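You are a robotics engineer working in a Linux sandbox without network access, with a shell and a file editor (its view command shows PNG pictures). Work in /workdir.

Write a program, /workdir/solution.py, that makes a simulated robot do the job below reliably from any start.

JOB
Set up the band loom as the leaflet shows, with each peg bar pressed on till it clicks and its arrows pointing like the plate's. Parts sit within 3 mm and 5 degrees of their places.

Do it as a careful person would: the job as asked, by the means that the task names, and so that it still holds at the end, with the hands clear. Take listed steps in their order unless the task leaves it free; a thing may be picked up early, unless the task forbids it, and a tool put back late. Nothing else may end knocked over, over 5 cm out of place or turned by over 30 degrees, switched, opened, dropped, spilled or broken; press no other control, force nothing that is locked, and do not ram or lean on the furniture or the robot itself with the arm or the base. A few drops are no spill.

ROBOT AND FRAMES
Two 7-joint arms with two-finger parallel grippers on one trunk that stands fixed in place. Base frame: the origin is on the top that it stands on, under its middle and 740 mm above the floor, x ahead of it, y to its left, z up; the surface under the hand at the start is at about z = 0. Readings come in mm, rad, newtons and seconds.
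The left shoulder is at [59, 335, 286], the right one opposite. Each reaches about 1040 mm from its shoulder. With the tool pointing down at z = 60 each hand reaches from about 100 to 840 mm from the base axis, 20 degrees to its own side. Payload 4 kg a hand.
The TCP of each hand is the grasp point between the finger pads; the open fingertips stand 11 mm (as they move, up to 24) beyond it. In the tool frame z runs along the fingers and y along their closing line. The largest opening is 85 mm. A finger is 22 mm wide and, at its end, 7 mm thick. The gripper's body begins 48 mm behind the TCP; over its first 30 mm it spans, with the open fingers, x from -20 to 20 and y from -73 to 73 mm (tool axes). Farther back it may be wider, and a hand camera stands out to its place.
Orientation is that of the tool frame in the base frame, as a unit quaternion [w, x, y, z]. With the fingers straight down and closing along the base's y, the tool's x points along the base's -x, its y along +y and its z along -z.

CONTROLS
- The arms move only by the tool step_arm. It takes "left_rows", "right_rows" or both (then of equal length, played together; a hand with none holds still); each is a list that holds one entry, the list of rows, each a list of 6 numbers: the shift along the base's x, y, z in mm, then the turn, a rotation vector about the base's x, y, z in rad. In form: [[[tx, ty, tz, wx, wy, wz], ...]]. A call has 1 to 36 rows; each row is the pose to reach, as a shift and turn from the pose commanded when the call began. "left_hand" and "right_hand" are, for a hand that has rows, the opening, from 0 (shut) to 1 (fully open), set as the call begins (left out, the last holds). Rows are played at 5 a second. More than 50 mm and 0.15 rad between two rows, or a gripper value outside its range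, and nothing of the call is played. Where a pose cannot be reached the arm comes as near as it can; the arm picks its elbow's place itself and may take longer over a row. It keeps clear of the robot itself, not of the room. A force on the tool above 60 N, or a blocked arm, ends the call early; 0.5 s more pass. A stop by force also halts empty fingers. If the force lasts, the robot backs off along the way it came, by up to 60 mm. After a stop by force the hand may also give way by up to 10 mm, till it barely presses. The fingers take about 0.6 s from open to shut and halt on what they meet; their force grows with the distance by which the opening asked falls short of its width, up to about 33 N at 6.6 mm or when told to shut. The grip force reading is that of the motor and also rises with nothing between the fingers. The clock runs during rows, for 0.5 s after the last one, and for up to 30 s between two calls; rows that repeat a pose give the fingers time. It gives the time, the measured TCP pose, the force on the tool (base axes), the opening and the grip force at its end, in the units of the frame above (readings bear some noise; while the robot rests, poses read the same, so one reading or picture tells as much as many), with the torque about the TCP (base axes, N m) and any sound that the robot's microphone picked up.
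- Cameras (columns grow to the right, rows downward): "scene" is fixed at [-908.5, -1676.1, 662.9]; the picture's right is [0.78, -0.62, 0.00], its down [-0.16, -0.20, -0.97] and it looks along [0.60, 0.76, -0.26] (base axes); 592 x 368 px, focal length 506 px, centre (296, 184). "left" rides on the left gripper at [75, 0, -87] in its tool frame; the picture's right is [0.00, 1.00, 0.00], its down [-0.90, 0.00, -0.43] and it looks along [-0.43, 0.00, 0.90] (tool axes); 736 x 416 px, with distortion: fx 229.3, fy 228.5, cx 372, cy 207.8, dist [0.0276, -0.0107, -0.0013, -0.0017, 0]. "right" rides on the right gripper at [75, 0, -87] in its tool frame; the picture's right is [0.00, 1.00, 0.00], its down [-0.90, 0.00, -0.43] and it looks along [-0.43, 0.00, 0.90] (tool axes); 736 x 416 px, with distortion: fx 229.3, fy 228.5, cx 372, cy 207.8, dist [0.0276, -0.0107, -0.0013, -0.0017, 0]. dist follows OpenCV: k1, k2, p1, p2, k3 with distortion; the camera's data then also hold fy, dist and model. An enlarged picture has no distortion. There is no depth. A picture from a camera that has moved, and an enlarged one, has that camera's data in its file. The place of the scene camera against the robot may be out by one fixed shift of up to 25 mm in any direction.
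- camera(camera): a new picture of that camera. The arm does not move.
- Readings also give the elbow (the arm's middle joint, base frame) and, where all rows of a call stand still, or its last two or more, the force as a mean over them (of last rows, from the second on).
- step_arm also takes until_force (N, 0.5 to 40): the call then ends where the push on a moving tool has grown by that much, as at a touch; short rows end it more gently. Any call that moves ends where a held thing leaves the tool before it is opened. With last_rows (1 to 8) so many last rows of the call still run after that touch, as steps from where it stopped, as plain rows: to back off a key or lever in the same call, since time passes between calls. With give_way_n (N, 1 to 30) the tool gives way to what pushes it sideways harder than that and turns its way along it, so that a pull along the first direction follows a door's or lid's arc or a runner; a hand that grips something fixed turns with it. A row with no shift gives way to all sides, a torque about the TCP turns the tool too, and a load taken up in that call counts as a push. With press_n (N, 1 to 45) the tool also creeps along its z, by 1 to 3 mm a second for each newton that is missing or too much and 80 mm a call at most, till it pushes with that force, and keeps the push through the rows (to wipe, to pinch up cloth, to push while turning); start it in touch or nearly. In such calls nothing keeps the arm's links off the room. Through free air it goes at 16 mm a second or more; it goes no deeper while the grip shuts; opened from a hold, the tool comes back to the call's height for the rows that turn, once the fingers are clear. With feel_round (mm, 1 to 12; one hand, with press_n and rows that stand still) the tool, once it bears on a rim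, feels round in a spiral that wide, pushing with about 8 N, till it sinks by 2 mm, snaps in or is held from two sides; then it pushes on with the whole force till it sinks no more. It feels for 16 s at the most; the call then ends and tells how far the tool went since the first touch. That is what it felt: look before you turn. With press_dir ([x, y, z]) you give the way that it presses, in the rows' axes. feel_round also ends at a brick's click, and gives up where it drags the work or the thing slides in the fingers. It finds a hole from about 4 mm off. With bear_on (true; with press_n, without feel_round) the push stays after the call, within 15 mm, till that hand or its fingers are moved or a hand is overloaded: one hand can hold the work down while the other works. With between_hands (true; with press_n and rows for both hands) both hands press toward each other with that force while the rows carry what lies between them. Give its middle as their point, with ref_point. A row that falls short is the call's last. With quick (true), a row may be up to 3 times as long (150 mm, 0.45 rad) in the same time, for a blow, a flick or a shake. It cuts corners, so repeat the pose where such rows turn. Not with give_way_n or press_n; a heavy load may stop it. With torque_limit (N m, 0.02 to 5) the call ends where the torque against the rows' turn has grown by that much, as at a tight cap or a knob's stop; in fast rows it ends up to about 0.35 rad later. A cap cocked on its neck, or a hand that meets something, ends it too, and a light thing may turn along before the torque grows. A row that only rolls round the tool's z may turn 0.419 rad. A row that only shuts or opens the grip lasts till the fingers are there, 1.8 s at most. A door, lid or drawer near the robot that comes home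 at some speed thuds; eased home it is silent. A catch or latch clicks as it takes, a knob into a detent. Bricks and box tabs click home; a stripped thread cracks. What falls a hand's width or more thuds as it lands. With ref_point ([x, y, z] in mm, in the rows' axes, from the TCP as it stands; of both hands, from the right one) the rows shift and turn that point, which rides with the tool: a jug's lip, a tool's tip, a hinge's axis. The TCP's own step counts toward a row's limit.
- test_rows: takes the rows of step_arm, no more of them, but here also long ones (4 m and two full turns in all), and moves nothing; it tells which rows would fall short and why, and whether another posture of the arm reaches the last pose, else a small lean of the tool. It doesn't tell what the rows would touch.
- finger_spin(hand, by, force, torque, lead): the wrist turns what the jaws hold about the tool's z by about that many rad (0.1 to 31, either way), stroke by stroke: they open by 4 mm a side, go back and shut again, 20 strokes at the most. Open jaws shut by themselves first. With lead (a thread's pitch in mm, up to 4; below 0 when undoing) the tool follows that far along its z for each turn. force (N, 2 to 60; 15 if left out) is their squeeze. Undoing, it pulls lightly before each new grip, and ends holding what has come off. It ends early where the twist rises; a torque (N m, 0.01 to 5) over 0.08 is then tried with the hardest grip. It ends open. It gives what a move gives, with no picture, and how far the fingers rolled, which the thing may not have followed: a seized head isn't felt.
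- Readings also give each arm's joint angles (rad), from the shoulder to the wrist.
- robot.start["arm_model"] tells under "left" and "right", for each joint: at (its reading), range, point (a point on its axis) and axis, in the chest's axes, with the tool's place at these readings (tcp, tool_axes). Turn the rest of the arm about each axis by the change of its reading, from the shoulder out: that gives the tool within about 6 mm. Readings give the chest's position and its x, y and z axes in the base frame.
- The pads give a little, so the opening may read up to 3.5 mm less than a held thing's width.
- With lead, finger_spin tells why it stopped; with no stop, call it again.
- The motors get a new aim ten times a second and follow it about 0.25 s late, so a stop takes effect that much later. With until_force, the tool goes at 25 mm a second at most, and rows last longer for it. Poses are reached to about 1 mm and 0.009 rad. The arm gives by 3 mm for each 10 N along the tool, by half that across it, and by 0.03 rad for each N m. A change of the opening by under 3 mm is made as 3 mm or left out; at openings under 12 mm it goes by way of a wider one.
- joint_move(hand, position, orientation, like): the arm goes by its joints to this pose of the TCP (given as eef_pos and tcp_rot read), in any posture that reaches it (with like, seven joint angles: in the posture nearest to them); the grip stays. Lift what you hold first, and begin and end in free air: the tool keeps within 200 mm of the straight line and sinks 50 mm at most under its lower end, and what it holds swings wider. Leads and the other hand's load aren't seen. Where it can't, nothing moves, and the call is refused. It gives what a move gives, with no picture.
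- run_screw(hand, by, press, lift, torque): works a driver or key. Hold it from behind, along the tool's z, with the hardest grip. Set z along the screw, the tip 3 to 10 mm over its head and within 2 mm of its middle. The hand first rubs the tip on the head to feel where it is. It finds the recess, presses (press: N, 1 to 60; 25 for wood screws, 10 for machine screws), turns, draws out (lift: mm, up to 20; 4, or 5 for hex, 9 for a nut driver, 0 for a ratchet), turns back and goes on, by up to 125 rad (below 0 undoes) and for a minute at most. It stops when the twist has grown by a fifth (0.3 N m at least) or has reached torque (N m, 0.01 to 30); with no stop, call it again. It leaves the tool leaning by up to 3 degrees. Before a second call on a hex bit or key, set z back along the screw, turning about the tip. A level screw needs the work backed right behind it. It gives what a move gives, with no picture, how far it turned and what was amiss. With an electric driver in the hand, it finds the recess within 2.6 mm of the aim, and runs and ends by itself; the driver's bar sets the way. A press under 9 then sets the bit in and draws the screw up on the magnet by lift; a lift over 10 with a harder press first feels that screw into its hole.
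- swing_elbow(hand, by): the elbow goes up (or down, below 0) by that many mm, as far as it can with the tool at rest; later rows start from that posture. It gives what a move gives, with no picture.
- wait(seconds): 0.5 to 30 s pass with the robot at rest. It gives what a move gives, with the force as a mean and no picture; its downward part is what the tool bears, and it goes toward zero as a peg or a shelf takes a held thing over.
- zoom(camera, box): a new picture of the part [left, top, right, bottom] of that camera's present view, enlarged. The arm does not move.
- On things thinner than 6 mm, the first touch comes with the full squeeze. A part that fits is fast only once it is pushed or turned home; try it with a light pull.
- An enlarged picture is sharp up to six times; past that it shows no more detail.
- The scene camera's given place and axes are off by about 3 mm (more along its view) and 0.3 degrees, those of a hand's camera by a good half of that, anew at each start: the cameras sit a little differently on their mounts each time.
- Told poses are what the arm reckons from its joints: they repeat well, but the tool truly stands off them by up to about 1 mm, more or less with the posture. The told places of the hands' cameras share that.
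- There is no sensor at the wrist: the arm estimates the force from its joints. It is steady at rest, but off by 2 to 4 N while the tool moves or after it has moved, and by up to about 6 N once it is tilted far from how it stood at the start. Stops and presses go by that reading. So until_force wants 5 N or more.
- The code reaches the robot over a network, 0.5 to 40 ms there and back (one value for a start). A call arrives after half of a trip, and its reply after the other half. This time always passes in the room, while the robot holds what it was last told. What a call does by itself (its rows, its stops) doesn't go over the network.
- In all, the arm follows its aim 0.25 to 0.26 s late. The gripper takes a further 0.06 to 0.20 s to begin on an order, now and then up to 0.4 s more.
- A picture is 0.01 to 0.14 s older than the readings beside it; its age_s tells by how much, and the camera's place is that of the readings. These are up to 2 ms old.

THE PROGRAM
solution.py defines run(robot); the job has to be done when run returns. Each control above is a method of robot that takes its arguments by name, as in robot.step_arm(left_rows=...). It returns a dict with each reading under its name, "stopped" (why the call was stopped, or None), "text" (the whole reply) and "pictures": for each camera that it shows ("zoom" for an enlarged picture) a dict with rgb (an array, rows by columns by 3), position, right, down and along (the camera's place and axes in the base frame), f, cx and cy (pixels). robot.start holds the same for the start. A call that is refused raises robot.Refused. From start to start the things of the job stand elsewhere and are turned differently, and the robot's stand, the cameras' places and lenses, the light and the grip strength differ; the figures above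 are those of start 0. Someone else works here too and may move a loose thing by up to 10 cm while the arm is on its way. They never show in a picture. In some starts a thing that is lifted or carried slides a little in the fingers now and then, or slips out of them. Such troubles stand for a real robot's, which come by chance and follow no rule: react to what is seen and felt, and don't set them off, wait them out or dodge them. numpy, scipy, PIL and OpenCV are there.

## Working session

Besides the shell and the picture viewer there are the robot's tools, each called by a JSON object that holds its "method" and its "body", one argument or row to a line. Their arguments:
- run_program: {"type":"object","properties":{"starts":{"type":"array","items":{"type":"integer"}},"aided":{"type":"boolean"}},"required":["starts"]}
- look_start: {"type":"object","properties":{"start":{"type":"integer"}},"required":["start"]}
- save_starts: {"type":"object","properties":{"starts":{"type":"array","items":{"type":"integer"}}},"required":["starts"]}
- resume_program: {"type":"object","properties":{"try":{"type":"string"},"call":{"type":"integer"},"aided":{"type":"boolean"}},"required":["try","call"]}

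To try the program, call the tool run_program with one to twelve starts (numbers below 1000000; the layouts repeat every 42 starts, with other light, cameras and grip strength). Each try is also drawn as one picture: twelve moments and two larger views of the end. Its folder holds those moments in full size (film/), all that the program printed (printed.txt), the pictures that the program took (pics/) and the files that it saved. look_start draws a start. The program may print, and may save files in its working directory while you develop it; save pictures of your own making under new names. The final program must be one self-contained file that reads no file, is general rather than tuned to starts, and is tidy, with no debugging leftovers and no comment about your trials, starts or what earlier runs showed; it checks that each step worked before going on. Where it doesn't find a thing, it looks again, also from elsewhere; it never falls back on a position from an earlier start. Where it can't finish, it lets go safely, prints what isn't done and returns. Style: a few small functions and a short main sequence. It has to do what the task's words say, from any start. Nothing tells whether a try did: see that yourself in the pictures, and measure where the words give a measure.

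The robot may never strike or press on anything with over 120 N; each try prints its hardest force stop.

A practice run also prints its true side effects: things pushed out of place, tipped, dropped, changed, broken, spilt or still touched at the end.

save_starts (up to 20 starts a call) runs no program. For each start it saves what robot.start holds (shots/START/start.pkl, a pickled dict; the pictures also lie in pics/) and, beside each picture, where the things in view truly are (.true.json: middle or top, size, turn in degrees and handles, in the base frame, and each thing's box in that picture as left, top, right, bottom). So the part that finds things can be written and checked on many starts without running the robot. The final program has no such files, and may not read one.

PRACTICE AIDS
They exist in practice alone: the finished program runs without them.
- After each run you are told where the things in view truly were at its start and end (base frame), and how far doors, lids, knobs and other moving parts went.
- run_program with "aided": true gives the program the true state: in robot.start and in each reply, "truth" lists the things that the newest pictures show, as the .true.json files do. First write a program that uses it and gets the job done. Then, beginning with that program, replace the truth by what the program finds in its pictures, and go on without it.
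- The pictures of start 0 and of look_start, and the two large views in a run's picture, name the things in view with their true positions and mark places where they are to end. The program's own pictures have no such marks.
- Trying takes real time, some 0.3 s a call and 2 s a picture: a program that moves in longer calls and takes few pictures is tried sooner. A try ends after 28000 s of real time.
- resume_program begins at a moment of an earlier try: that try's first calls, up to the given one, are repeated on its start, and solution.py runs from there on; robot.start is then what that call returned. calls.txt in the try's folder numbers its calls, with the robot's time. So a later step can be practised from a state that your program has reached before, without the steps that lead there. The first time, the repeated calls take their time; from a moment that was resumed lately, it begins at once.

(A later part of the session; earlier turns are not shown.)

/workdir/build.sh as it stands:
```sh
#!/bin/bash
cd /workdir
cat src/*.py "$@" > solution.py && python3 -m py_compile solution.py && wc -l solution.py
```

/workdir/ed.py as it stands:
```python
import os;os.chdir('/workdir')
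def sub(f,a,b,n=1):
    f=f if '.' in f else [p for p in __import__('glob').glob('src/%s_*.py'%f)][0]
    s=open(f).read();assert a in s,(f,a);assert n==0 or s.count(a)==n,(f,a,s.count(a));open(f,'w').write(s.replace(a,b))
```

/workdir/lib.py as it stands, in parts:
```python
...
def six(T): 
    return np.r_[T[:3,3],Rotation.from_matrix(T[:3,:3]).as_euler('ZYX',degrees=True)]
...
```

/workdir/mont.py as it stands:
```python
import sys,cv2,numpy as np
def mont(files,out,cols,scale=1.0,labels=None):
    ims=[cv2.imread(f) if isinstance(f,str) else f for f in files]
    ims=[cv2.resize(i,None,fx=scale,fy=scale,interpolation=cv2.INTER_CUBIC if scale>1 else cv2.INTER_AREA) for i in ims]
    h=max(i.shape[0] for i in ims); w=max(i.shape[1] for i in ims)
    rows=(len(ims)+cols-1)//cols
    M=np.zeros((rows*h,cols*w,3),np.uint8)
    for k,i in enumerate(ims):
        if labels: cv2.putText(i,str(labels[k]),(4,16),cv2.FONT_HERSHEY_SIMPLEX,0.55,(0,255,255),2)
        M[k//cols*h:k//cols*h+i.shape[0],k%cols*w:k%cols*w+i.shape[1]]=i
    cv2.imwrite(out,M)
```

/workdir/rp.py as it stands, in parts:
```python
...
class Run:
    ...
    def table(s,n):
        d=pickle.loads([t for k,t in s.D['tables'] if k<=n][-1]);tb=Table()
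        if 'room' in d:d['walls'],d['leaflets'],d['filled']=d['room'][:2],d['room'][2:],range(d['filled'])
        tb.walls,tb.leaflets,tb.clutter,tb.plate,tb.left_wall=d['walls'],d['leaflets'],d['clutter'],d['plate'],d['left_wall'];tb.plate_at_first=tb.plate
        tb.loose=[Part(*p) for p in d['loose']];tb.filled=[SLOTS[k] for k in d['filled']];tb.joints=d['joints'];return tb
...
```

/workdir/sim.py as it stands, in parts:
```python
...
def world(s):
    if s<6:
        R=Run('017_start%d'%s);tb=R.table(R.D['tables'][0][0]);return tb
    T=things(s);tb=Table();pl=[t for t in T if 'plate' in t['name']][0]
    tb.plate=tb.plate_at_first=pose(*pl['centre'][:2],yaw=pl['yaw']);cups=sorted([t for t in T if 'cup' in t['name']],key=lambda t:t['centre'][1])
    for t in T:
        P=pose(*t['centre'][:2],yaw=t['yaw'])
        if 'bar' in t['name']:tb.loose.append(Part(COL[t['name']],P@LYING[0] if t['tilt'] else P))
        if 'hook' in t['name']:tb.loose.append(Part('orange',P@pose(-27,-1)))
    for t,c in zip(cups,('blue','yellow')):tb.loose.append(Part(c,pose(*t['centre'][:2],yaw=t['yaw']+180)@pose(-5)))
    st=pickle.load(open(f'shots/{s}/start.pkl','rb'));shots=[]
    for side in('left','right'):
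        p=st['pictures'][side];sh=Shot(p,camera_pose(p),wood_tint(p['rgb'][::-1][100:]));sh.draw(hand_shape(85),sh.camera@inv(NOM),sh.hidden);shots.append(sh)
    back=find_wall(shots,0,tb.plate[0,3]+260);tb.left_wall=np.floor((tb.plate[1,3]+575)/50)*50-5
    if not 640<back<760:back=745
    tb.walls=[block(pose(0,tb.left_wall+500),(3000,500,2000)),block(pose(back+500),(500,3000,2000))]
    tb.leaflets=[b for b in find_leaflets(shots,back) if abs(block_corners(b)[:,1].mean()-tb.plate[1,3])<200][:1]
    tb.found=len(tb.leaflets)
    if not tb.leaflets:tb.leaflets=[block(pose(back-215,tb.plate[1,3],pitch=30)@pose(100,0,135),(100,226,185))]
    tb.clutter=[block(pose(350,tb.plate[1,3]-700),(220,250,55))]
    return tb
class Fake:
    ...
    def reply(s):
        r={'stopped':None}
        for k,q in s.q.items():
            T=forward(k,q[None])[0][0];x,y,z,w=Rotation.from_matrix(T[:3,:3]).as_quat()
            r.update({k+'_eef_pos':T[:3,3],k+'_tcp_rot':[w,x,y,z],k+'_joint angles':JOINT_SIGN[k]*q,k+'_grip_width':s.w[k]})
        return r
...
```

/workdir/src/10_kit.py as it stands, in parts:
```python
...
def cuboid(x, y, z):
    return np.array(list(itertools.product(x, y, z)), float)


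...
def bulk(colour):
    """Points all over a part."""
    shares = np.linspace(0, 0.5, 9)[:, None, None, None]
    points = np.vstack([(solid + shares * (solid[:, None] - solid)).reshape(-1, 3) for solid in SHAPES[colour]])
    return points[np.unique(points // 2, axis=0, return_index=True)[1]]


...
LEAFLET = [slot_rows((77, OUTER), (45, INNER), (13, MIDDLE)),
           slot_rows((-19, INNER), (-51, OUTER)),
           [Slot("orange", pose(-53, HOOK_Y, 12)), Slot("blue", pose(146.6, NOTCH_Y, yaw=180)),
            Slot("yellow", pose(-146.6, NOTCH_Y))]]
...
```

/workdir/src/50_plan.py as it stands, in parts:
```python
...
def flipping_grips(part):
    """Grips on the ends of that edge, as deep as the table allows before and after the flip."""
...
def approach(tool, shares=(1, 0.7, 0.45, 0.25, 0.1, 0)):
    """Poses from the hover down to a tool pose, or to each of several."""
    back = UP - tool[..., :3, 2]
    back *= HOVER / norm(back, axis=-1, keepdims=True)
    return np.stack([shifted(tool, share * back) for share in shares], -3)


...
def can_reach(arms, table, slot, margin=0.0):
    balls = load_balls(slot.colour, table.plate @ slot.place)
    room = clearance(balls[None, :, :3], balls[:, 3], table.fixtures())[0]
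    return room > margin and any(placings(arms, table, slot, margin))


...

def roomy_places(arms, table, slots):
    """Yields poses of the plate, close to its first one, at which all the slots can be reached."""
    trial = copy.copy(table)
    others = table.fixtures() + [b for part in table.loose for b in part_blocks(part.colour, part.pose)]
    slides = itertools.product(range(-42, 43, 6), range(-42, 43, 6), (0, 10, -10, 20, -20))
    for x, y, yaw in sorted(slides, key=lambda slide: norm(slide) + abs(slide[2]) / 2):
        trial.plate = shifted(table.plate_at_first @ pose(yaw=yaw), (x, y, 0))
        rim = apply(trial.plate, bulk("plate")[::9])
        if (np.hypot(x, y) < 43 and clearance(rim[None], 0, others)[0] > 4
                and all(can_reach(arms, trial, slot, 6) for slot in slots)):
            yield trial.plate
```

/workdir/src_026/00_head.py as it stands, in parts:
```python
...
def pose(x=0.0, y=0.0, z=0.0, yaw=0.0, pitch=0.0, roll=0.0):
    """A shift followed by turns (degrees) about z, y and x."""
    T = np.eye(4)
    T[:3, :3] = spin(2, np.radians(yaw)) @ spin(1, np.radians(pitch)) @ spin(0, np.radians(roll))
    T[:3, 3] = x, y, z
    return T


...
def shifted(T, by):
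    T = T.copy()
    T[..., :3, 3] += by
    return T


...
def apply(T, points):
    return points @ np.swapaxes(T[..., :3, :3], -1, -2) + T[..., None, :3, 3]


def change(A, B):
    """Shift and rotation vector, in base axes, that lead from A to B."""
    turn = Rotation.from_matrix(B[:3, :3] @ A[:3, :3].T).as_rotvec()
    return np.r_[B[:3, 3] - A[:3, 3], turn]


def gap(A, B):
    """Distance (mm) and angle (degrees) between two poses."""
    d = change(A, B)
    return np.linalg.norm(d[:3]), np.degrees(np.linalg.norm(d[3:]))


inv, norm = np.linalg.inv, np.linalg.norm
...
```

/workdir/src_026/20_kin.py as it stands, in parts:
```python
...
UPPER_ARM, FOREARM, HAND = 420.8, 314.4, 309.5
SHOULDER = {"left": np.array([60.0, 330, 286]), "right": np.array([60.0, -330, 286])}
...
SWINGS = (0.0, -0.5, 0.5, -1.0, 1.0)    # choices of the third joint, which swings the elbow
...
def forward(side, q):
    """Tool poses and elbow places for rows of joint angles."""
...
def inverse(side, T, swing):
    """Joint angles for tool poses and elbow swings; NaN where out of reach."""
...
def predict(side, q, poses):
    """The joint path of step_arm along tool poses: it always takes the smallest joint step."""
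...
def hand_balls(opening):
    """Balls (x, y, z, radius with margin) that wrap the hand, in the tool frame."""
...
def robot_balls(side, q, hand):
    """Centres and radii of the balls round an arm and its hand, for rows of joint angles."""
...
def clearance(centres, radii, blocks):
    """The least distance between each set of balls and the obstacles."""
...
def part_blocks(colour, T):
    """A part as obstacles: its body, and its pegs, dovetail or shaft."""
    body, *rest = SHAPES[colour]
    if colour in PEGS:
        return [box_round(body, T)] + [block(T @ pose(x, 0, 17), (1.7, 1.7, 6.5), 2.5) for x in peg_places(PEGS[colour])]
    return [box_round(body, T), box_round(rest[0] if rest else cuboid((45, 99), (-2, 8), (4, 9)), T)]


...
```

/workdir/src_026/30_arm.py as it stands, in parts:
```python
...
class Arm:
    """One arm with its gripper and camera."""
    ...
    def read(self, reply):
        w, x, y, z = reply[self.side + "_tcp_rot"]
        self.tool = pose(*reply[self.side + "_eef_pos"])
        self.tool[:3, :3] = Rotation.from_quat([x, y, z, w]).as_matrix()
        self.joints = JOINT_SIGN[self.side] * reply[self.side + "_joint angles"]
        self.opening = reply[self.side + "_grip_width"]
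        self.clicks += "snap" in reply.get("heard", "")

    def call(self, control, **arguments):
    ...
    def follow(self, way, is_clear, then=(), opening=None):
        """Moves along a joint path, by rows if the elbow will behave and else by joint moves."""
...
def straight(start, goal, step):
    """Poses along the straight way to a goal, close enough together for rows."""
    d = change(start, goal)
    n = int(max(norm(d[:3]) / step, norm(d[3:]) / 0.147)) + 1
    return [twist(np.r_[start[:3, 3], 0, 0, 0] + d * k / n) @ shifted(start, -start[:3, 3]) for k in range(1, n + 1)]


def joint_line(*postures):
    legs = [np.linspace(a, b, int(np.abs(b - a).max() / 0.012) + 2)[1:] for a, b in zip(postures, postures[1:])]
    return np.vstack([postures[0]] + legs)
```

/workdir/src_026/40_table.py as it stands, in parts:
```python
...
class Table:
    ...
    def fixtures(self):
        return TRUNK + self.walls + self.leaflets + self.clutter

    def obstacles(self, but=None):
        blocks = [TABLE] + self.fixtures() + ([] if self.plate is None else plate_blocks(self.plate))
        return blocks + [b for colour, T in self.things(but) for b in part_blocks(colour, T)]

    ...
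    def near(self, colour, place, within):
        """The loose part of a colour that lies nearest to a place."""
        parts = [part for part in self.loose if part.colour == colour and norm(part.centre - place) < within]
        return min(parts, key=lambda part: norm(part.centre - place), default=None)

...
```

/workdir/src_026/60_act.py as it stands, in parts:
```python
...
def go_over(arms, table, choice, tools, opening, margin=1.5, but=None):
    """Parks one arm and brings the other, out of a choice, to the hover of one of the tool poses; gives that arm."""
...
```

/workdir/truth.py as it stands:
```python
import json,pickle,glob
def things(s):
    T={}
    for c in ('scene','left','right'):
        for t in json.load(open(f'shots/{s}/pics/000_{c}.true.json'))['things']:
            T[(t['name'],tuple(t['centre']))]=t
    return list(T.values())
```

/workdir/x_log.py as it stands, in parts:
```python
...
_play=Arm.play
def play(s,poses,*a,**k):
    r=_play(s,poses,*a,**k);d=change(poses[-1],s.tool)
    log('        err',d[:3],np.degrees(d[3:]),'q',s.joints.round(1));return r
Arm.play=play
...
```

```bash
cd /workdir && cat > t.py <<'E'
from sim import *
R=Run('026_start44');tb=R.table(456);print('left wall',tb.left_wall,tb.joints)
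part=tb.near('purple',np.array([306,376,8.]),30)
rob=Fake();rob.width=0
rob.q['left']=tb.joints[0].copy();rob.q['right']=tb.joints[1].copy();rob.w['left']=73
rob.start=dict(rob.reply(),pictures=rob.start['pictures'])
arms=[Arm(rob,'left'),Arm(rob,'right')];arm=arms[0]
gs=flipping_grips(part)
g=min(gs,key=lambda g:sum(gap(part.pose@g.tool,pose(304,378,24,104,30,180))));tool=part.pose@g.tool;print(six(tool))
_p=predict
def spy(side,q,poses):
    r=_p(side,q,poses);print('predict',len(poses));print(r[::2]);return r
import lib
Arm.follow.__globals__['predict']=spy
go_over(arms,tb,[arm],[tool],g.opening,g.margin,part)
print('end',arm.joints,rob.jm)
blocks=tb.obstacles(part)
for q in ([1.2,0.6,-0.5,2.3,-0.3,0.6,-0.8],[1.2,0.7,-0.5,2.4,-0.3,0.4,-0.8]):
    q=np.array(q)
    for T in approach(tool):
        qq=inverse('left',T,q[2]);print(qq,forward('left',qq[None])[1],clearance(*robot_balls('left',qq[None],hand_balls(85)[-1:]),blocks))
E
python3 t.py
```

```text
left wall 650.0 [array([-1.08,  0.93,  0.67,  2.07,  0.15,  0.94, -2.41]), array([ 0.92, -0.22, -0.58,  1.17, -0.24,  1.82, -1.33])]
[304.37 378.46  24.33 104.49  30.   180.  ]
predict 22
[[-1.08  0.93  0.67  2.07  0.15  0.94 -2.41]
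 [-0.92  0.82  0.65  2.    0.03  0.97 -2.35]
 [-0.76  0.71  0.63  1.93 -0.09  1.   -2.28]
 [-0.6   0.6   0.62  1.86 -0.21  1.03 -2.21]
 [-0.45  0.5   0.62  1.8  -0.34  1.06 -2.14]
 [-0.18  0.43  0.56  1.84 -0.5   1.04 -1.8 ]
 [ 0.13  0.48  0.45  2.04 -0.63  0.94 -1.19]
 [ 0.44  0.51  0.33  2.24 -0.76  0.85 -0.56]
 [ 0.61  0.53  0.27  2.35 -0.82  0.81 -0.22]
 [ 0.62  0.58  0.24  2.37 -0.89  0.75 -0.16]
 [ 0.64  0.66  0.18  2.39 -1.    0.67 -0.05]
 [ 0.66  0.71  0.15  2.4  -1.07  0.63  0.02]]
end [ 0.61  0.53  0.27  2.35 -0.82  0.81 -0.22] 0
[ 1.19  0.56 -0.5   2.35 -0.38  0.57 -0.75] [[143.96 538.44 641.77]] [21.56]
[ 1.17  0.62 -0.5   2.37 -0.39  0.49 -0.74] [[155.57 555.87 627.94]] [4.13]
[ 1.16  0.67 -0.5   2.38 -0.4   0.43 -0.73] [[165.56 570.19 614.99]] [-10.19]
[ 1.15  0.72 -0.5   2.39 -0.4   0.38 -0.71] [[173.68 581.4  603.72]] [-21.4]
[ 1.14  0.75 -0.5   2.39 -0.41  0.34 -0.71] [[179.79 589.61 594.75]] [-29.61]
[ 1.13  0.77 -0.5   2.4  -0.41  0.31 -0.7 ] [[183.86 594.97 588.52]] [-34.97]
[ 1.19  0.56 -0.5   2.35 -0.38  0.57 -0.75] [[143.96 538.44 641.77]] [21.56]
[ 1.17  0.62 -0.5   2.37 -0.39  0.49 -0.74] [[155.57 555.87 627.94]] [4.13]
[ 1.16  0.67 -0.5   2.38 -0.4   0.43 -0.73] [[165.56 570.19 614.99]] [-10.19]
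[ 1.15  0.72 -0.5   2.39 -0.4   0.38 -0.71] [[173.68 581.4  603.72]] [-21.4]
[ 1.14  0.75 -0.5   2.39 -0.41  0.34 -0.71] [[179.79 589.61 594.75]] [-29.61]
[ 1.13  0.77 -0.5   2.4  -0.41  0.31 -0.7 ] [[183.86 594.97 588.52]] [-34.97]
```

```bash
cd /workdir && ls runs/026_start44*/ ; grep -n "^ *45[5-9]\b" runs/026_start44*/calls.txt | cut -c1-600; head -5 runs/026_start44*/calls.txt | cut -c1-300
```

```text
calls.txt
data.pkl
film
film.png
log.txt
pics
printed.txt
solution.py
455:455 709.9 s step_arm
456:456 711.6 s step_arm
457:457 716.0 s step_arm
458:458 716.0 s zoom
459:459 717.9 s step_arm
1 10.7 s joint_move
2 10.7 s camera
3 10.8 s zoom
4 10.9 s zoom
5 11.1 s zoom
```

```bash
cd /workdir && cat >> t.py <<'E'
print('----')
q0=tb.joints[0];T0=forward('left',q0[None])[0][0]
def rows_of(way):
    poses=forward('left',way)[0];rows,last=[],poses[0]
    for T,f in zip(poses,poses[1:]):
        far,turn=gap(last,f)
        if far>47 or turn>8.2:rows.append(last:=T)
    return rows+[poses[-1]]
for sw in SWINGS:
    g=inverse('left',approach(tool)[0],sw)
    rows=rows_of(joint_line(q0,g));r=_p('left',q0,rows);print(sw,g,len(rows),r[-1],np.abs(np.diff(r,axis=0)).max())
    print('   wrist dist to axis',[int(norm((T[:3,3]-HAND*T[:3,2]-SHOULDER['left'])[:2])) for T in rows])
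E
python3 t.py | sed -n '/----/,$p'
```

```text
----
0.0 [ 0.81  0.51  0.    2.35 -0.71  0.71 -0.37] 14 [ 0.91  0.52 -0.12  2.35 -0.65  0.67 -0.44] 0.18624732132655986
   wrist dist to axis [381, 376, 372, 366, 361, 354, 348, 341, 334, 327, 319, 311, 301, 293]
-0.5 [ 1.19  0.56 -0.5   2.35 -0.38  0.57 -0.75] 14 [ 0.97  0.52 -0.2   2.35 -0.6   0.65 -0.5 ] 0.18044254083030958
   wrist dist to axis [381, 376, 371, 366, 361, 355, 349, 343, 336, 329, 321, 313, 304, 293]
0.5 [ 0.44  0.56  0.5   2.35 -0.9   0.9  -0.11] 14 [ 0.85  0.51 -0.05  2.35 -0.68  0.69 -0.4 ] 0.19034021079506735
   wrist dist to axis [381, 376, 371, 365, 359, 353, 346, 339, 332, 325, 317, 309, 301, 293]
-1.0 [ 1.51  0.75 -1.    2.35  0.23  0.54 -1.44] 15 [ 1.05  0.53 -0.31  2.35 -0.53  0.62 -0.58] 0.16572598263991867
   wrist dist to axis [381, 375, 369, 363, 357, 351, 346, 341, 335, 329, 323, 315, 307, 298, 293]
1.0 [ 0.12  0.75  1.    2.35 -1.04  1.2   0.12] 16 [ 0.79  0.51  0.03  2.35 -0.72  0.72 -0.35] 0.18603943145526386
   wrist dist to axis [381, 376, 370, 364, 358, 352, 346, 340, 334, 327, 321, 314, 308, 301, 294, 293]
```

```bash
cd /workdir && python3 - <<'E'
from ed import sub
sub('30','''        self.clicks += "snap" in reply.get("heard", "")
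''','''        self.clicks += ("snap" in reply.get("heard", "")) - ("pop" in reply.get("heard", ""))
''')
s=open('src/50_plan.py').read()
i=s.index('def roomy_places')
s=s[:i]+'''def roomy_places(arms, table, slots):
    """Yields new poses of the plate, close to its first one, at and around which all the slots can be reached."""
    def reaches_all(plate, margin):
        trial.plate = plate
        return all(can_reach(arms, trial, slot, margin) for slot in slots)

    trial = copy.copy(table)
    others = table.fixtures() + [b for part in table.loose for b in part_blocks(part.colour, part.pose)]
    slides = itertools.product(range(-42, 43, 6), range(-42, 43, 6), (0, 10, -10, 20, -20))
    for x, y, yaw in sorted(slides, key=lambda slide: norm(slide) + abs(slide[2]) / 2):
        plate = shifted(table.plate_at_first @ pose(yaw=yaw), (x, y, 0))
        if (np.hypot(x, y) < 43 and max(gap(plate, table.plate)) > 4
                and clearance(apply(plate, bulk("plate")[::9])[None], 0, others)[0] > 4 and reaches_all(plate, 6)
                and all(reaches_all(shifted(plate, nudge), 0) for nudge in cuboid((-3, 3), (-3, 3), (0,)))):
            yield plate
'''
open('src/50_plan.py','w').write(s)
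sub('x_log.py','''    r=_play(s,poses,*a,**k);d=change(poses[-1],s.tool)
''','''    q0,aim=s.joints,s.aim;t0=NCALL[0]
    r=_play(s,poses,*a,**k);d=change(poses[-1],s.tool)
    DATA.setdefault('plays',[]).append((NCALL[0],s.side,q0,aim,list(poses),s.joints,r,s.tool))
''')
E
time python3 sim.py 6 11 17 39 40 2
cat > t.py <<'E'
from sim import *
R=Run('026_start81');tb=R.table(10**6);tb.plate_at_first=R.table(R.D['tables'][0][0]).plate
rob=Fake();rob.width=0;arms=[Arm(rob,'left'),Arm(rob,'right')]
for p in itertools.islice(roomy_places(arms,tb,LEAFLET[2][:1]),4):print(six(p)-six(tb.plate_at_first))
E
python3 t.py
```

```text
6 ok w545 l1 t557 jm1 cpu14 .......S.S....SDDSD  
11 ok w495 l1 t536 jm10 cpu10 ........S....SDDD  
17 ok w845 l1 t593 jm21 cpu11 ...........S.SD<slide True [ -18.    0. -340.]>DD  
39 ok w895 l1 t575 jm3 cpu12 ..S.....S.....DSD<slide True [12. -0.  0.]>SD  
40 ok w595 l1 t589 jm7 cpu17 ......S.S.S...S.SDDD  
2 ok w645 l t708 jm15 cpu18 .........S.S.S...S.DDD  
[12.  0.  0.  0.  0.  0.]
[ 6. 12.  0.  0.  0.  0.]
[12. -6.  0.  0.  0.  0.]
[12.  6.  0.  0.  0.  0.]
real	0m46.222s
user	1m24.155s
sys	0m1.520s
```

```bash
cd /workdir && ./build.sh x_log.py
```

```text
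1856 solution.py
```

{"method": "run_program", "body": {
  "starts": [55,81,44,58,78,60,61,64],
  "aided": true
}}

```text
start 55: the program ran to its end; ended at 834 s after 584 calls; force stops 0; side effects: none; picture: runs/027_start55/film.png
truly, at the start (base frame, mm): loom plate middle [362.0, 173.0, 11.0], turned -94.0 degrees; band cup middle [506.0, 463.0, 13.0], turned 142.0 degrees; band cup middle [234.0, -124.0, 13.0], turned -84.0 degrees; band hook middle [306.0, -62.0, 7.0], turned 174.0 degrees; short peg bar middle [184.0, 86.0, 8.0], turned -163.0 degrees; long peg bar middle [572.0, -125.0, 8.0], turned 93.0 degrees; short peg bar middle [390.0, -239.0, 8.0], turned 128.0 degrees; medium peg bar middle [115.0, 60.0, 8.0], turned -37.0 degrees; medium peg bar middle [461.0, -122.0, 8.0], turned -60.0 degrees; medium peg bar middle [403.0, 538.0, 8.0], turned -20.0 degrees; long peg bar middle [243.0, -263.0, 8.0], turned -172.0 degrees; short peg bar middle [279.0, -201.0, 8.0], turned 124.0 degrees; long peg bar middle [342.0, 425.0, 8.0], turned 156.0 degrees; medium peg bar middle [138.0, 483.0, 8.0], turned 38.0 degrees; medium peg bar middle [377.0, 353.0, 8.0], turned 27.0 degrees; medium peg bar middle [246.0, 452.0, 8.0], turned 127.0 degrees
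truly, at the end (base frame, mm): loom plate middle [358.0, 172.0, 11.0], turned -94.0 degrees; band cup middle [382.0, 312.0, 13.0], turned 86.0 degrees; band cup middle [361.0, 29.0, 13.0], turned -94.0 degrees; band hook middle [280.0, 203.0, 19.0], turned -94.0 degrees; short peg bar middle [439.0, 226.0, 22.0], turned -94.0 degrees; long peg bar middle [307.0, 176.0, 22.0], turned -94.0 degrees; short peg bar middle [312.0, 235.0, 22.0], turned -94.0 degrees; medium peg bar middle [335.0, 113.0, 22.0], turned -94.0 degrees; medium peg bar middle [399.0, 109.0, 22.0], turned -94.0 degrees; medium peg bar middle [344.0, 233.0, 22.0], turned -94.0 degrees; long peg bar middle [367.0, 111.0, 22.0], turned -94.0 degrees; short peg bar middle [431.0, 106.0, 22.0], turned -94.0 degrees; long peg bar middle [435.0, 166.0, 22.0], turned -94.0 degrees; medium peg bar middle [339.0, 173.0, 22.0], turned -94.0 degrees; medium peg bar middle [407.0, 228.0, 22.0], turned -94.0 degrees; medium peg bar middle [403.0, 169.0, 22.0], turned -94.0 degrees
The loom is set up.

start 81: the program ran to its end; ended at 925 s after 635 calls; force stops 0; side effects: none; picture: runs/027_start81/film.png
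truly, at the start (base frame, mm): loom plate middle [375.0, 349.0, 11.0], turned -91.0 degrees; band cup middle [390.0, 685.0, 13.0], turned 89.0 degrees; band cup middle [203.0, 202.0, 13.0], turned 41.0 degrees; band hook middle [387.0, 521.0, 7.0], turned 12.0 degrees; short peg bar middle [324.0, 187.0, 8.0], turned 167.0 degrees; long peg bar middle [95.0, 216.0, 8.0], turned -46.0 degrees; short peg bar middle [95.0, 83.0, 8.0], turned -48.0 degrees; medium peg bar middle [625.0, 17.0, 8.0], turned -45.0 degrees; medium peg bar middle [424.0, 68.0, 8.0], turned 95.0 degrees; medium peg bar middle [494.0, 609.0, 8.0], turned 35.0 degrees; long peg bar middle [325.0, 121.0, 8.0], turned -156.0 degrees; short peg bar middle [166.0, 353.0, 8.0], turned -114.0 degrees; long peg bar middle [82.0, 628.0, 8.0], turned -84.0 degrees; medium peg bar middle [411.0, 766.0, 8.0], turned 138.0 degrees; medium peg bar middle [299.0, 589.0, 8.0], turned 162.0 degrees; medium peg bar middle [119.0, 497.0, 8.0], turned -94.0 degrees
truly, at the end (base frame, mm): loom plate middle [387.0, 348.0, 11.0], turned -91.0 degrees; band cup middle [401.0, 489.0, 13.0], turned 90.0 degrees; band cup middle [398.0, 207.0, 13.0], turned -90.0 degrees; band hook middle [307.0, 375.0, 19.0], turned -90.0 degrees; short peg bar middle [465.0, 407.0, 22.0], turned -91.0 degrees; long peg bar middle [401.0, 408.0, 22.0], turned -91.0 degrees; short peg bar middle [335.0, 289.0, 22.0], turned -90.0 degrees; medium peg bar middle [369.0, 408.0, 22.0], turned -91.0 degrees; medium peg bar middle [432.0, 347.0, 22.0], turned -91.0 degrees; medium peg bar middle [431.0, 287.0, 22.0], turned -91.0 degrees; long peg bar middle [464.0, 347.0, 22.0], turned -91.0 degrees; short peg bar middle [337.0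, 409.0, 22.0], turned -91.0 degrees; long peg bar middle [399.0, 288.0, 22.0], turned -91.0 degrees; medium peg bar middle [368.0, 348.0, 22.0], turned -91.0 degrees; medium peg bar middle [433.0, 407.0, 22.0], turned -91.0 degrees; medium peg bar middle [367.0, 288.0, 22.0], turned -91.0 degrees
Setback: the part is not where it was
Setback: stopped in row 14 (left hand): the held thing left the tool
The loom is set up.

start 44: the program ran to its end; ended at 1107 s after 732 calls; force stops 0; side effects: none; picture: runs/027_start44/film.png
truly, at the start (base frame, mm): loom plate middle [275.0, 100.0, 11.0], turned -90.0 degrees; band cup middle [224.0, 340.0, 13.0], turned 12.0 degrees; band cup middle [443.0, -231.0, 13.0], turned 55.0 degrees; band hook middle [139.0, -39.0, 7.0], turned 89.0 degrees; short peg bar middle [391.0, -87.0, 8.0], turned 142.0 degrees; long peg bar middle [201.0, -143.0, 8.0], turned 69.0 degrees; short peg bar middle [353.0, -199.0, 8.0], turned -2.0 degrees; medium peg bar middle [265.0, -74.0, 8.0], turned -102.0 degrees; medium peg bar middle [11.0, 165.0, 8.0], turned -160.0 degrees; long peg bar middle [209.0, -237.0, 8.0], turned -148.0 degrees; short peg bar middle [327.0, -268.0, 8.0], turned 38.0 degrees; long peg bar middle [317.0, 298.0, 8.0], turned -80.0 degrees; medium peg bar middle [153.0, 346.0, 8.0], turned 98.0 degrees; medium peg bar middle [510.0, 374.0, 8.0], turned -38.0 degrees; short peg bar middle [97.0, 141.0, 8.0], turned 138.0 degrees; long peg bar middle [245.0, 476.0, 8.0], turned 51.0 degrees
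truly, at the end (base frame, mm): loom plate middle [270.0, 100.0, 11.0], turned -90.0 degrees; band cup middle [284.0, 241.0, 13.0], turned 89.0 degrees; band cup middle [282.0, -42.0, 13.0], turned -91.0 degrees; band hook middle [189.0, 126.0, 19.0], turned -90.0 degrees; short peg bar middle [346.0, 39.0, 22.0], turned -90.0 degrees; long peg bar middle [283.0, 160.0, 22.0], turned -90.0 degrees; short peg bar middle [283.0, 100.0, 22.0], turned -91.0 degrees; medium peg bar middle [315.0, 159.0, 22.0], turned -90.0 degrees; medium peg bar middle [315.0, 99.0, 22.0], turned -91.0 degrees; medium peg bar middle [251.0, 160.0, 22.0], turned -91.0 degrees; long peg bar middle [282.0, 40.0, 22.0], turned -90.0 degrees; short peg bar middle [219.0, 160.0, 22.0], turned -90.0 degrees; long peg bar middle [347.0, 99.0, 22.0], turned -91.0 degrees; medium peg bar middle [314.0, 39.0, 22.0], turned -90.0 degrees; medium peg bar middle [250.0, 40.0, 22.0], turned -90.0 degrees; medium peg bar middle [251.0, 100.0, 22.0], turned -90.0 degrees
Setback: stopped in row 4 (right hand): the held thing left the tool
Setback: the part has slid in the fingers
Setback: stopped (right hand): the held thing left the tool
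Setback: stopped in row 1 (right hand): the held thing left the tool
Setback: stopped in row 23 (left hand): the held thing left the tool
The loom is set up.

start 58: the program ran to its end; ended at 910 s after 608 calls; force stops 0; side effects: none; picture: runs/027_start58/film.png
truly, at the start (base frame, mm): loom plate middle [375.0, 50.0, 11.0], turned -90.0 degrees; band cup middle [381.0, 447.0, 13.0], turned 1.0 degrees; band cup middle [405.0, -164.0, 13.0], turned -168.0 degrees; band hook middle [193.0, 351.0, 7.0], turned 34.0 degrees; short peg bar middle [466.0, -310.0, 8.0], turned 13.0 degrees; long peg bar middle [337.0, -157.0, 8.0], turned -79.0 degrees; short peg bar middle [120.0, -210.0, 8.0], turned 106.0 degrees; medium peg bar middle [366.0, -282.0, 8.0], turned 65.0 degrees; medium peg bar middle [556.0, -205.0, 8.0], turned 38.0 degrees; medium peg bar middle [419.0, 368.0, 8.0], turned -92.0 degrees; long peg bar middle [243.0, -168.0, 8.0], turned -135.0 degrees; short peg bar middle [298.0, -347.0, 8.0], turned 9.0 degrees; long peg bar middle [352.0, 289.0, 8.0], turned -4.0 degrees; medium peg bar middle [335.0, 340.0, 8.0], turned 10.0 degrees; medium peg bar middle [151.0, 85.0, 8.0], turned 99.0 degrees; short peg bar middle [365.0, 516.0, 8.0], turned -170.0 degrees
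truly, at the end (base frame, mm): loom plate middle [371.0, 53.0, 11.0], turned -91.0 degrees; band cup middle [387.0, 195.0, 13.0], turned 89.0 degrees; band cup middle [382.0, -89.0, 13.0], turned -91.0 degrees; band hook middle [291.0, 80.0, 19.0], turned -91.0 degrees; short peg bar middle [384.0, 53.0, 22.0], turned -91.0 degrees; long peg bar middle [448.0, 52.0, 22.0], turned -91.0 degrees; short peg bar middle [447.0, -8.0, 22.0], turned -91.0 degrees; medium peg bar middle [352.0, 53.0, 22.0], turned -91.0 degrees; medium peg bar middle [415.0, -8.0, 22.0], turned -91.0 degrees; medium peg bar middle [353.0, 113.0, 22.0], turned -91.0 degrees; long peg bar middle [383.0, -7.0, 22.0], turned -91.0 degrees; short peg bar middle [321.0, 114.0, 22.0], turned -91.0 degrees; long peg bar middle [385.0, 113.0, 22.0], turned -91.0 degrees; medium peg bar middle [416.0, 52.0, 22.0], turned -91.0 degrees; medium peg bar middle [417.0, 112.0, 22.0], turned -91.0 degrees; medium peg bar middle [351.0, -7.0, 22.0], turned -91.0 degrees
Setback: the part is not seen in its place
The loom is set up.

start 78: the program ran to its end; ended at 991 s after 659 calls; force stops 0; side effects: none; picture: runs/027_start78/film.png
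truly, at the start (base frame, mm): loom plate middle [324.0, 12.0, 11.0], turned -88.0 degrees; band cup middle [500.0, 298.0, 13.0], turned -16.0 degrees; band cup middle [114.0, -111.0, 13.0], turned -42.0 degrees; band hook middle [194.0, -12.0, 7.0], turned -88.0 degrees; short peg bar middle [425.0, -376.0, 8.0], turned 89.0 degrees; long peg bar middle [462.0, -7.0, 8.0], turned -89.0 degrees; short peg bar middle [289.0, -330.0, 8.0], turned -71.0 degrees; medium peg bar middle [378.0, -172.0, 8.0], turned -59.0 degrees; medium peg bar middle [294.0, 319.0, 8.0], turned -33.0 degrees; long peg bar middle [113.0, -12.0, 8.0], turned 168.0 degrees; short peg bar middle [166.0, -363.0, 8.0], turned -10.0 degrees; long peg bar middle [290.0, 208.0, 8.0], turned -58.0 degrees; medium peg bar middle [374.0, 266.0, 8.0], turned -172.0 degrees; short peg bar middle [394.0, 204.0, 8.0], turned -2.0 degrees; long peg bar middle [333.0, 479.0, 8.0], turned -111.0 degrees; short peg bar middle [147.0, 146.0, 8.0], turned -62.0 degrees
truly, at the end (base frame, mm): loom plate middle [319.0, 10.0, 11.0], turned -88.0 degrees; band cup middle [328.0, 153.0, 13.0], turned 92.0 degrees; band cup middle [336.0, -132.0, 13.0], turned -89.0 degrees; band hook middle [238.0, 33.0, 19.0], turned -89.0 degrees; short peg bar middle [267.0, 69.0, 22.0], turned -88.0 degrees; long peg bar middle [396.0, 12.0, 22.0], turned -88.0 degrees; short peg bar middle [332.0, 10.0, 22.0], turned -88.0 degrees; medium peg bar middle [363.0, 71.0, 22.0], turned -88.0 degrees; medium peg bar middle [299.0, 69.0, 22.0], turned -88.0 degrees; medium peg bar middle [366.0, -49.0, 22.0], turned -88.0 degrees; long peg bar middle [334.0, -50.0, 22.0], turned -89.0 degrees; short peg bar middle [270.0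, -51.0, 22.0], turned -88.0 degrees; long peg bar middle [331.0, 70.0, 22.0], turned -88.0 degrees; medium peg bar middle [364.0, 11.0, 22.0], turned -88.0 degrees; medium peg bar middle [300.0, 10.0, 22.0], turned -88.0 degrees; medium peg bar middle [302.0, -50.0, 22.0], turned -88.0 degrees
Setback: stopped in row 4 (right hand): the force on the tool changed by as much as was asked
The loom is set up.

start 60: the program ran to its end; ended at 947 s after 646 calls; force stops 0; side effects: none; picture: runs/027_start60/film.png
truly, at the start (base frame, mm): loom plate middle [383.0, 54.0, 11.0], turned -92.0 degrees; band cup middle [305.0, 248.0, 13.0], turned 93.0 degrees; band cup middle [237.0, 23.0, 13.0], turned -86.0 degrees; band hook middle [78.0, -125.0, 7.0], turned 175.0 degrees; short peg bar middle [349.0, -182.0, 8.0], turned 0.0 degrees; long peg bar middle [87.0, 67.0, 8.0], turned 48.0 degrees; medium peg bar middle [277.0, -314.0, 8.0], turned 83.0 degrees; medium peg bar middle [217.0, -194.0, 8.0], turned 177.0 degrees; medium peg bar middle [230.0, 145.0, 8.0], turned -129.0 degrees; long peg bar middle [351.0, -285.0, 8.0], turned 73.0 degrees; short peg bar middle [513.0, -329.0, 8.0], turned 130.0 degrees; long peg bar middle [140.0, 160.0, 8.0], turned 159.0 degrees; medium peg bar middle [442.0, 289.0, 8.0], turned 98.0 degrees; medium peg bar middle [255.0, 470.0, 8.0], turned 24.0 degrees; medium peg bar middle [451.0, 472.0, 8.0], turned -117.0 degrees; short peg bar middle [202.0, 364.0, 8.0], turned -161.0 degrees
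truly, at the end (base frame, mm): loom plate middle [377.0, 50.0, 11.0], turned -94.0 degrees; band cup middle [399.0, 190.0, 13.0], turned 86.0 degrees; band cup middle [381.0, -93.0, 13.0], turned -93.0 degrees; band hook middle [298.0, 81.0, 19.0], turned -94.0 degrees; short peg bar middle [458.0, 105.0, 22.0], turned -94.0 degrees; long peg bar middle [326.0, 53.0, 22.0], turned -94.0 degrees; short peg bar middle [322.0, -7.0, 22.0], turned -94.0 degrees; medium peg bar middle [362.0, 111.0, 22.0], turned -94.0 degrees; medium peg bar middle [418.0, -13.0, 22.0], turned -94.0 degrees; medium peg bar middle [426.0, 107.0, 22.0], turned -94.0 degrees; long peg bar middle [386.0, -11.0, 22.0], turned -94.0 degrees; short peg bar middle [390.0, 49.0, 22.0], turned -94.0 degrees; long peg bar middle [454.0, 45.0, 22.0], turned -94.0 degrees; medium peg bar middle [422.0, 47.0, 22.0], turned -94.0 degrees; medium peg bar middle [354.0, -9.0, 22.0], turned -93.0 degrees; medium peg bar middle [358.0, 51.0, 22.0], turned -93.0 degrees
Setback: stopped in row 6 (right hand): the held thing left the tool
Setback: stopped in row 6 (right hand): the held thing left the tool
Setback: stopped in row 6 (right hand): the held thing left the tool
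Setback: stopped in row 6 (left hand): the held thing left the tool
The loom is set up.

start 61: the program ran to its end; ended at 1003 s after 684 calls; force stops 0; side effects: none; picture: runs/027_start61/film.png
truly, at the start (base frame, mm): loom plate middle [352.0, 127.0, 11.0], turned -85.0 degrees; band cup middle [360.0, 424.0, 13.0], turned 59.0 degrees; band cup middle [232.0, -153.0, 13.0], turned -170.0 degrees; band hook middle [203.0, 190.0, 7.0], turned -90.0 degrees; short peg bar middle [432.0, -75.0, 8.0], turned 94.0 degrees; long peg bar middle [131.0, 89.0, 8.0], turned -123.0 degrees; short peg bar middle [520.0, -269.0, 8.0], turned 4.0 degrees; medium peg bar middle [356.0, -100.0, 8.0], turned -144.0 degrees; medium peg bar middle [318.0, -231.0, 8.0], turned 162.0 degrees; medium peg bar middle [172.0, 348.0, 8.0], turned -7.0 degrees; long peg bar middle [98.0, -28.0, 8.0], turned -39.0 degrees; short peg bar middle [251.0, -43.0, 8.0], turned 165.0 degrees; long peg bar middle [455.0, 414.0, 8.0], turned -137.0 degrees; medium peg bar middle [310.0, 600.0, 8.0], turned -115.0 degrees; medium peg bar middle [225.0, 568.0, 8.0], turned -26.0 degrees; medium peg bar middle [201.0, 463.0, 8.0], turned -83.0 degrees
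truly, at the end (base frame, mm): loom plate middle [345.0, 129.0, 11.0], turned -84.0 degrees; band cup middle [344.0, 271.0, 13.0], turned 96.0 degrees; band cup middle [371.0, -10.0, 13.0], turned -86.0 degrees; band hook middle [262.0, 145.0, 19.0], turned -84.0 degrees; short peg bar middle [358.0, 131.0, 22.0], turned -84.0 degrees; long peg bar middle [421.0, 137.0, 22.0], turned -84.0 degrees; short peg bar middle [300.0, 65.0, 22.0], turned -85.0 degrees; medium peg bar middle [384.0, 193.0, 22.0], turned -84.0 degrees; medium peg bar middle [389.0, 134.0, 22.0], turned -85.0 degrees; medium peg bar middle [395.0, 74.0, 22.0], turned -84.0 degrees; long peg bar middle [294.0, 124.0, 22.0], turned -85.0 degrees; short peg bar middle [415.0, 197.0, 22.0], turned -85.0 degrees; long peg bar middle [352.0, 190.0, 22.0], turned -84.0 degrees; medium peg bar middle [332.0, 68.0, 22.0], turned -84.0 degrees; medium peg bar middle [326.0, 127.0, 22.0], turned -84.0 degrees; medium peg bar middle [320.0, 187.0, 22.0], turned -84.0 degrees
Setback: the grip missed
Setback: the part has slid in the fingers
Setback: the part is not where it was
The loom is set up.

start 64: the program ran to its end; ended at 808 s after 575 calls; force stops 0; side effects: none; picture: runs/027_start64/film.png
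truly, at the start (base frame, mm): loom plate middle [373.0, -46.0, 11.0], turned -88.0 degrees; band cup middle [469.0, 139.0, 13.0], turned -49.0 degrees; band cup middle [549.0, -343.0, 13.0], turned -173.0 degrees; band hook middle [242.0, -80.0, 7.0], turned -93.0 degrees; short peg bar middle [248.0, -449.0, 8.0], turned 134.0 degrees; long peg bar middle [260.0, -253.0, 8.0], turned -122.0 degrees; short peg bar middle [430.0, -228.0, 8.0], turned -13.0 degrees; medium peg bar middle [141.0, -89.0, 8.0], turned -175.0 degrees; medium peg bar middle [418.0, -420.0, 8.0], turned -124.0 degrees; medium peg bar middle [351.0, 193.0, 8.0], turned -93.0 degrees; short peg bar middle [170.0, -331.0, 8.0], turned -32.0 degrees; long peg bar middle [211.0, 116.0, 8.0], turned -94.0 degrees; medium peg bar middle [253.0, 269.0, 8.0], turned 166.0 degrees; medium peg bar middle [413.0, 237.0, 8.0], turned 152.0 degrees; medium peg bar middle [159.0, 281.0, 8.0], turned -71.0 degrees; short peg bar middle [371.0, 116.0, 8.0], turned -180.0 degrees
truly, at the end (base frame, mm): loom plate middle [368.0, -47.0, 11.0], turned -88.0 degrees; band cup middle [376.0, 95.0, 13.0], turned 92.0 degrees; band cup middle [387.0, -188.0, 13.0], turned -88.0 degrees; band hook middle [287.0, -26.0, 19.0], turned -88.0 degrees; short peg bar middle [315.0, 11.0, 22.0], turned -87.0 degrees; long peg bar middle [379.0, 13.0, 22.0], turned -88.0 degrees; short peg bar middle [448.0, -104.0, 22.0], turned -88.0 degrees; medium peg bar middle [411.0, 14.0, 22.0], turned -87.0 degrees; medium peg bar middle [349.0, -48.0, 22.0], turned -88.0 degrees; medium peg bar middle [413.0, -46.0, 22.0], turned -88.0 degrees; long peg bar middle [317.0, -49.0, 22.0], turned -88.0 degrees; short peg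 bar middle [320.0, -109.0, 22.0], turned -88.0 degrees; long peg bar middle [445.0, -44.0, 22.0], turned -88.0 degrees; medium peg bar middle [347.0, 12.0, 22.0], turned -88.0 degrees; medium peg bar middle [416.0, -106.0, 22.0], turned -88.0 degrees; medium peg bar middle [352.0, -108.0, 22.0], turned -88.0 degrees
The loom is set up.
```

```bash
cd /workdir && cat > t_pr.py <<'E'
from rp import *
import sys
rec=[]
for d in sorted(glob.glob('runs/%s*'%sys.argv[1])):
    R=Run(os.path.basename(d))
    for n,side,q0,aim,poses,q1,stop,tool in R.D['plays']:
        if stop or len(poses)<2:continue
        rows=[T for a,b in zip([aim,*poses],poses) for T in straight(a,b,49)]
        qs=inverse(side,aim,q0[2]);qs=qs if np.abs(qs-q0).max()<.3 else q0
        p=predict(side,qs,rows);qa=inverse(side,rows[-1],q1[2])
        e=norm(forward(side,p[-1:])[1]-forward(side,qa[None])[1])
        if np.abs(np.diff(p,axis=0)).sum()>1:rec.append((e,d[-7:],n,side,q0,p,q1,rows))
pickle.dump(rec,open('v/pr.pkl','wb'))
E_=np.array([r[0] for r in rec]);print(len(E_),np.nanpercentile(E_,[50,75,90,95,99,100]))
for e,d,n,side,q0,p,q1,rows in sorted(rec,key=lambda r:-np.nan_to_num(r[0]))[:22]:
    print('%3.0f'%e,d,n,side[0],len(rows),q0.round(1),'->',q1.round(1),'pred q3 %.2f'%p[-1,2],'maxq4 %.2f minq6 %.2f maxq6 %.2f step %.2f'%(p[:,3].max(),p[:,5].min(),p[:,5].max(),np.abs(np.diff(p,axis=0)).max()))
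E
python3 t_pr.py 027
```

```text
834 [ 1.88  3.34  5.79  8.35 22.65 90.4 ]
 90 start44 438 l 15 [-1.   0.9  0.7  2.2  0.2  0.8 -2.4] -> [ 1.1  0.5 -0.4  2.3 -0.3  0.6 -0.8] pred q3 0.28 maxq4 2.31 minq6 0.70 maxq6 1.00 step 0.31
 84 start78 332 r 13 [ 1.   0.6  0.2  2.2 -0.6  0.9 -0.2] -> [-0.3  1.   1.1  2.  -0.5  1.1 -2. ] pred q3 0.80 maxq4 2.25 minq6 0.86 maxq6 1.09 step 0.28
 82 start44 537 l 12 [-0.4  0.7  0.6  2.2  0.2  0.8  0.7] -> [ 0.9  0.6 -0.4  2.2 -0.3  0.6  2.4] pred q3 0.12 maxq4 2.22 minq6 0.77 maxq6 1.13 step 0.24
 74 start55 220 l 14 [-1.4  0.4  0.1  2.4 -0.   0.7  0.1] -> [ 0.4  0.9 -0.7  2.2 -0.   0.8  2.4] pred q3 -0.39 maxq4 2.37 minq6 0.67 maxq6 0.99 step 0.20
 66 start44 480 l 12 [ 0.2  0.4  0.1  2.3 -0.1  0.5  0.4] -> [-1.6  0.6  0.9  2.2 -0.7  0.7 -1.8] pred q3 0.58 maxq4 2.25 minq6 0.49 maxq6 0.64 step 0.23
 65 start78 530 l 14 [-0.1  0.5  0.6  2.4 -1.5  0.5  2.1] -> [-0.5  1.   1.   1.9 -0.8  1.6  0.5] pred q3 0.77 maxq4 2.38 minq6 0.52 maxq6 1.46 step 0.33
 27 start55 251 l 12 [ 0.8  0.4  0.4  2.4 -0.7  0.5 -0.8] -> [-0.7  1.   0.7  1.8 -0.2  1.4 -2.5] pred q3 0.58 maxq4 2.37 minq6 0.55 maxq6 1.36 step 0.22
 27 start78 144 r 15 [ 0.4  1.2  0.9  1.3 -0.1  1.3 -2. ] -> [ 1.3  0.6 -0.   1.8  0.   0.7 -0.3] pred q3 0.15 maxq4 1.78 minq6 0.75 maxq6 1.28 step 0.21
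 23 start44 164 l 13 [-1.3  0.6 -0.2  2.1  1.2  0.7  0.8] -> [-0.3  1.  -0.7  1.5 -0.   0.9  1.8] pred q3 -0.62 maxq4 2.11 minq6 0.67 maxq6 1.01 step 0.24
 22 start81 520 r 6 [ 0.7  0.9  0.7  1.5 -0.4  1.1 -1.9] -> [ 1.5  0.7  0.1  1.9 -1.   0.7 -0.9] pred q3 0.27 maxq4 1.95 minq6 0.79 maxq6 1.08 step 0.30
 22 start55 162 l 17 [ 0.1  0.7  0.8  2.1 -0.4  1.1  0.5] -> [ 0.8  0.6 -0.   2.2 -0.9  0.8  2.6] pred q3 0.11 maxq4 2.20 minq6 0.81 maxq6 1.13 step 0.24
 21 start81 44 l 11 [-0.1  0.4 -0.   2.3 -0.7  0.5  2.3] -> [-1.4  0.9  0.5  1.8  0.1  1.2  0.7] pred q3 0.45 maxq4 2.33 minq6 0.54 maxq6 1.21 step 0.28
 20 start55 281 r 13 [ 0.9  0.5  0.1  2.4 -0.6  0.7 -0.2] -> [ 0.4  1.   0.8  1.7 -0.   0.7 -1.6] pred q3 0.73 maxq4 2.38 minq6 0.69 maxq6 1.01 step 0.24
 19 start44 396 l 15 [ 0.2  0.5  0.4  2.2 -1.5  0.5 -1.1] -> [-0.6  0.8  0.9  2.  -0.2  0.5 -1.3] pred q3 0.81 maxq4 2.22 minq6 0.49 maxq6 0.60 step 0.34
 18 start78 174 l 15 [-0.6  1.3 -0.9  0.9  0.3  1.5  1.9] -> [-1.1  0.8 -0.2  1.4  0.2  0.9  0.2] pred q3 -0.31 maxq4 1.40 minq6 0.79 maxq6 1.47 step 0.21
 18 start61 666 l 5 [ 0.2  0.4  0.1  2.2 -0.1  0.5  2.6] -> [-0.6  0.4  0.5  2.3 -0.4  0.5  1.7] pred q3 0.34 maxq4 2.32 minq6 0.49 maxq6 0.52 step 0.22
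 18 start61 465 l 12 [ 0.9  0.5 -0.   2.3 -0.8  0.5  2.1] -> [-0.1  0.9  0.4  1.6  0.2  1.2  0.6] pred q3 0.34 maxq4 2.29 minq6 0.45 maxq6 1.26 step 0.27
 16 start44 652 r 12 [ 1.2  0.1 -0.6  1.9  0.   1.2 -1. ] -> [ 1.2  0.5 -0.9  2.3  0.7  0.6 -0.2] pred q3 -0.79 maxq4 2.30 minq6 0.58 maxq6 1.19 step 0.09
 14 start81 526 r 12 [ 1.5  0.7  0.2  1.9 -1.   0.7 -0.9] -> [ 0.8  1.2  0.7  0.9 -0.2  1.7 -2.4] pred q3 0.59 maxq4 1.94 minq6 0.73 maxq6 1.64 step 0.25
 14 start81 78 r 24 [-0.2 -0.1  0.1  1.1  0.   1.8 -1.6] -> [ 1.1  0.9  0.4  1.3 -0.5  1.3 -0.3] pred q3 0.48 maxq4 1.28 minq6 1.36 maxq6 1.80 step 0.12
 13 start44 635 r 15 [ 1.3 -0.3 -0.7  1.2 -0.4  1.9 -1.2] -> [ 1.2  0.5 -0.8  2.3  0.6  0.6 -0.4] pred q3 -0.68 maxq4 2.27 minq6 0.57 maxq6 1.85 step 0.10
 13 start81 230 r 22 [-0.7 -0.2  0.5  1.1  0.2  1.8 -1.7] -> [ 1.2  0.9  0.9  1.7 -1.3  1.  -1.3] pred q3 0.91 maxq4 1.97 minq6 1.01 maxq6 1.81 step 0.11
```

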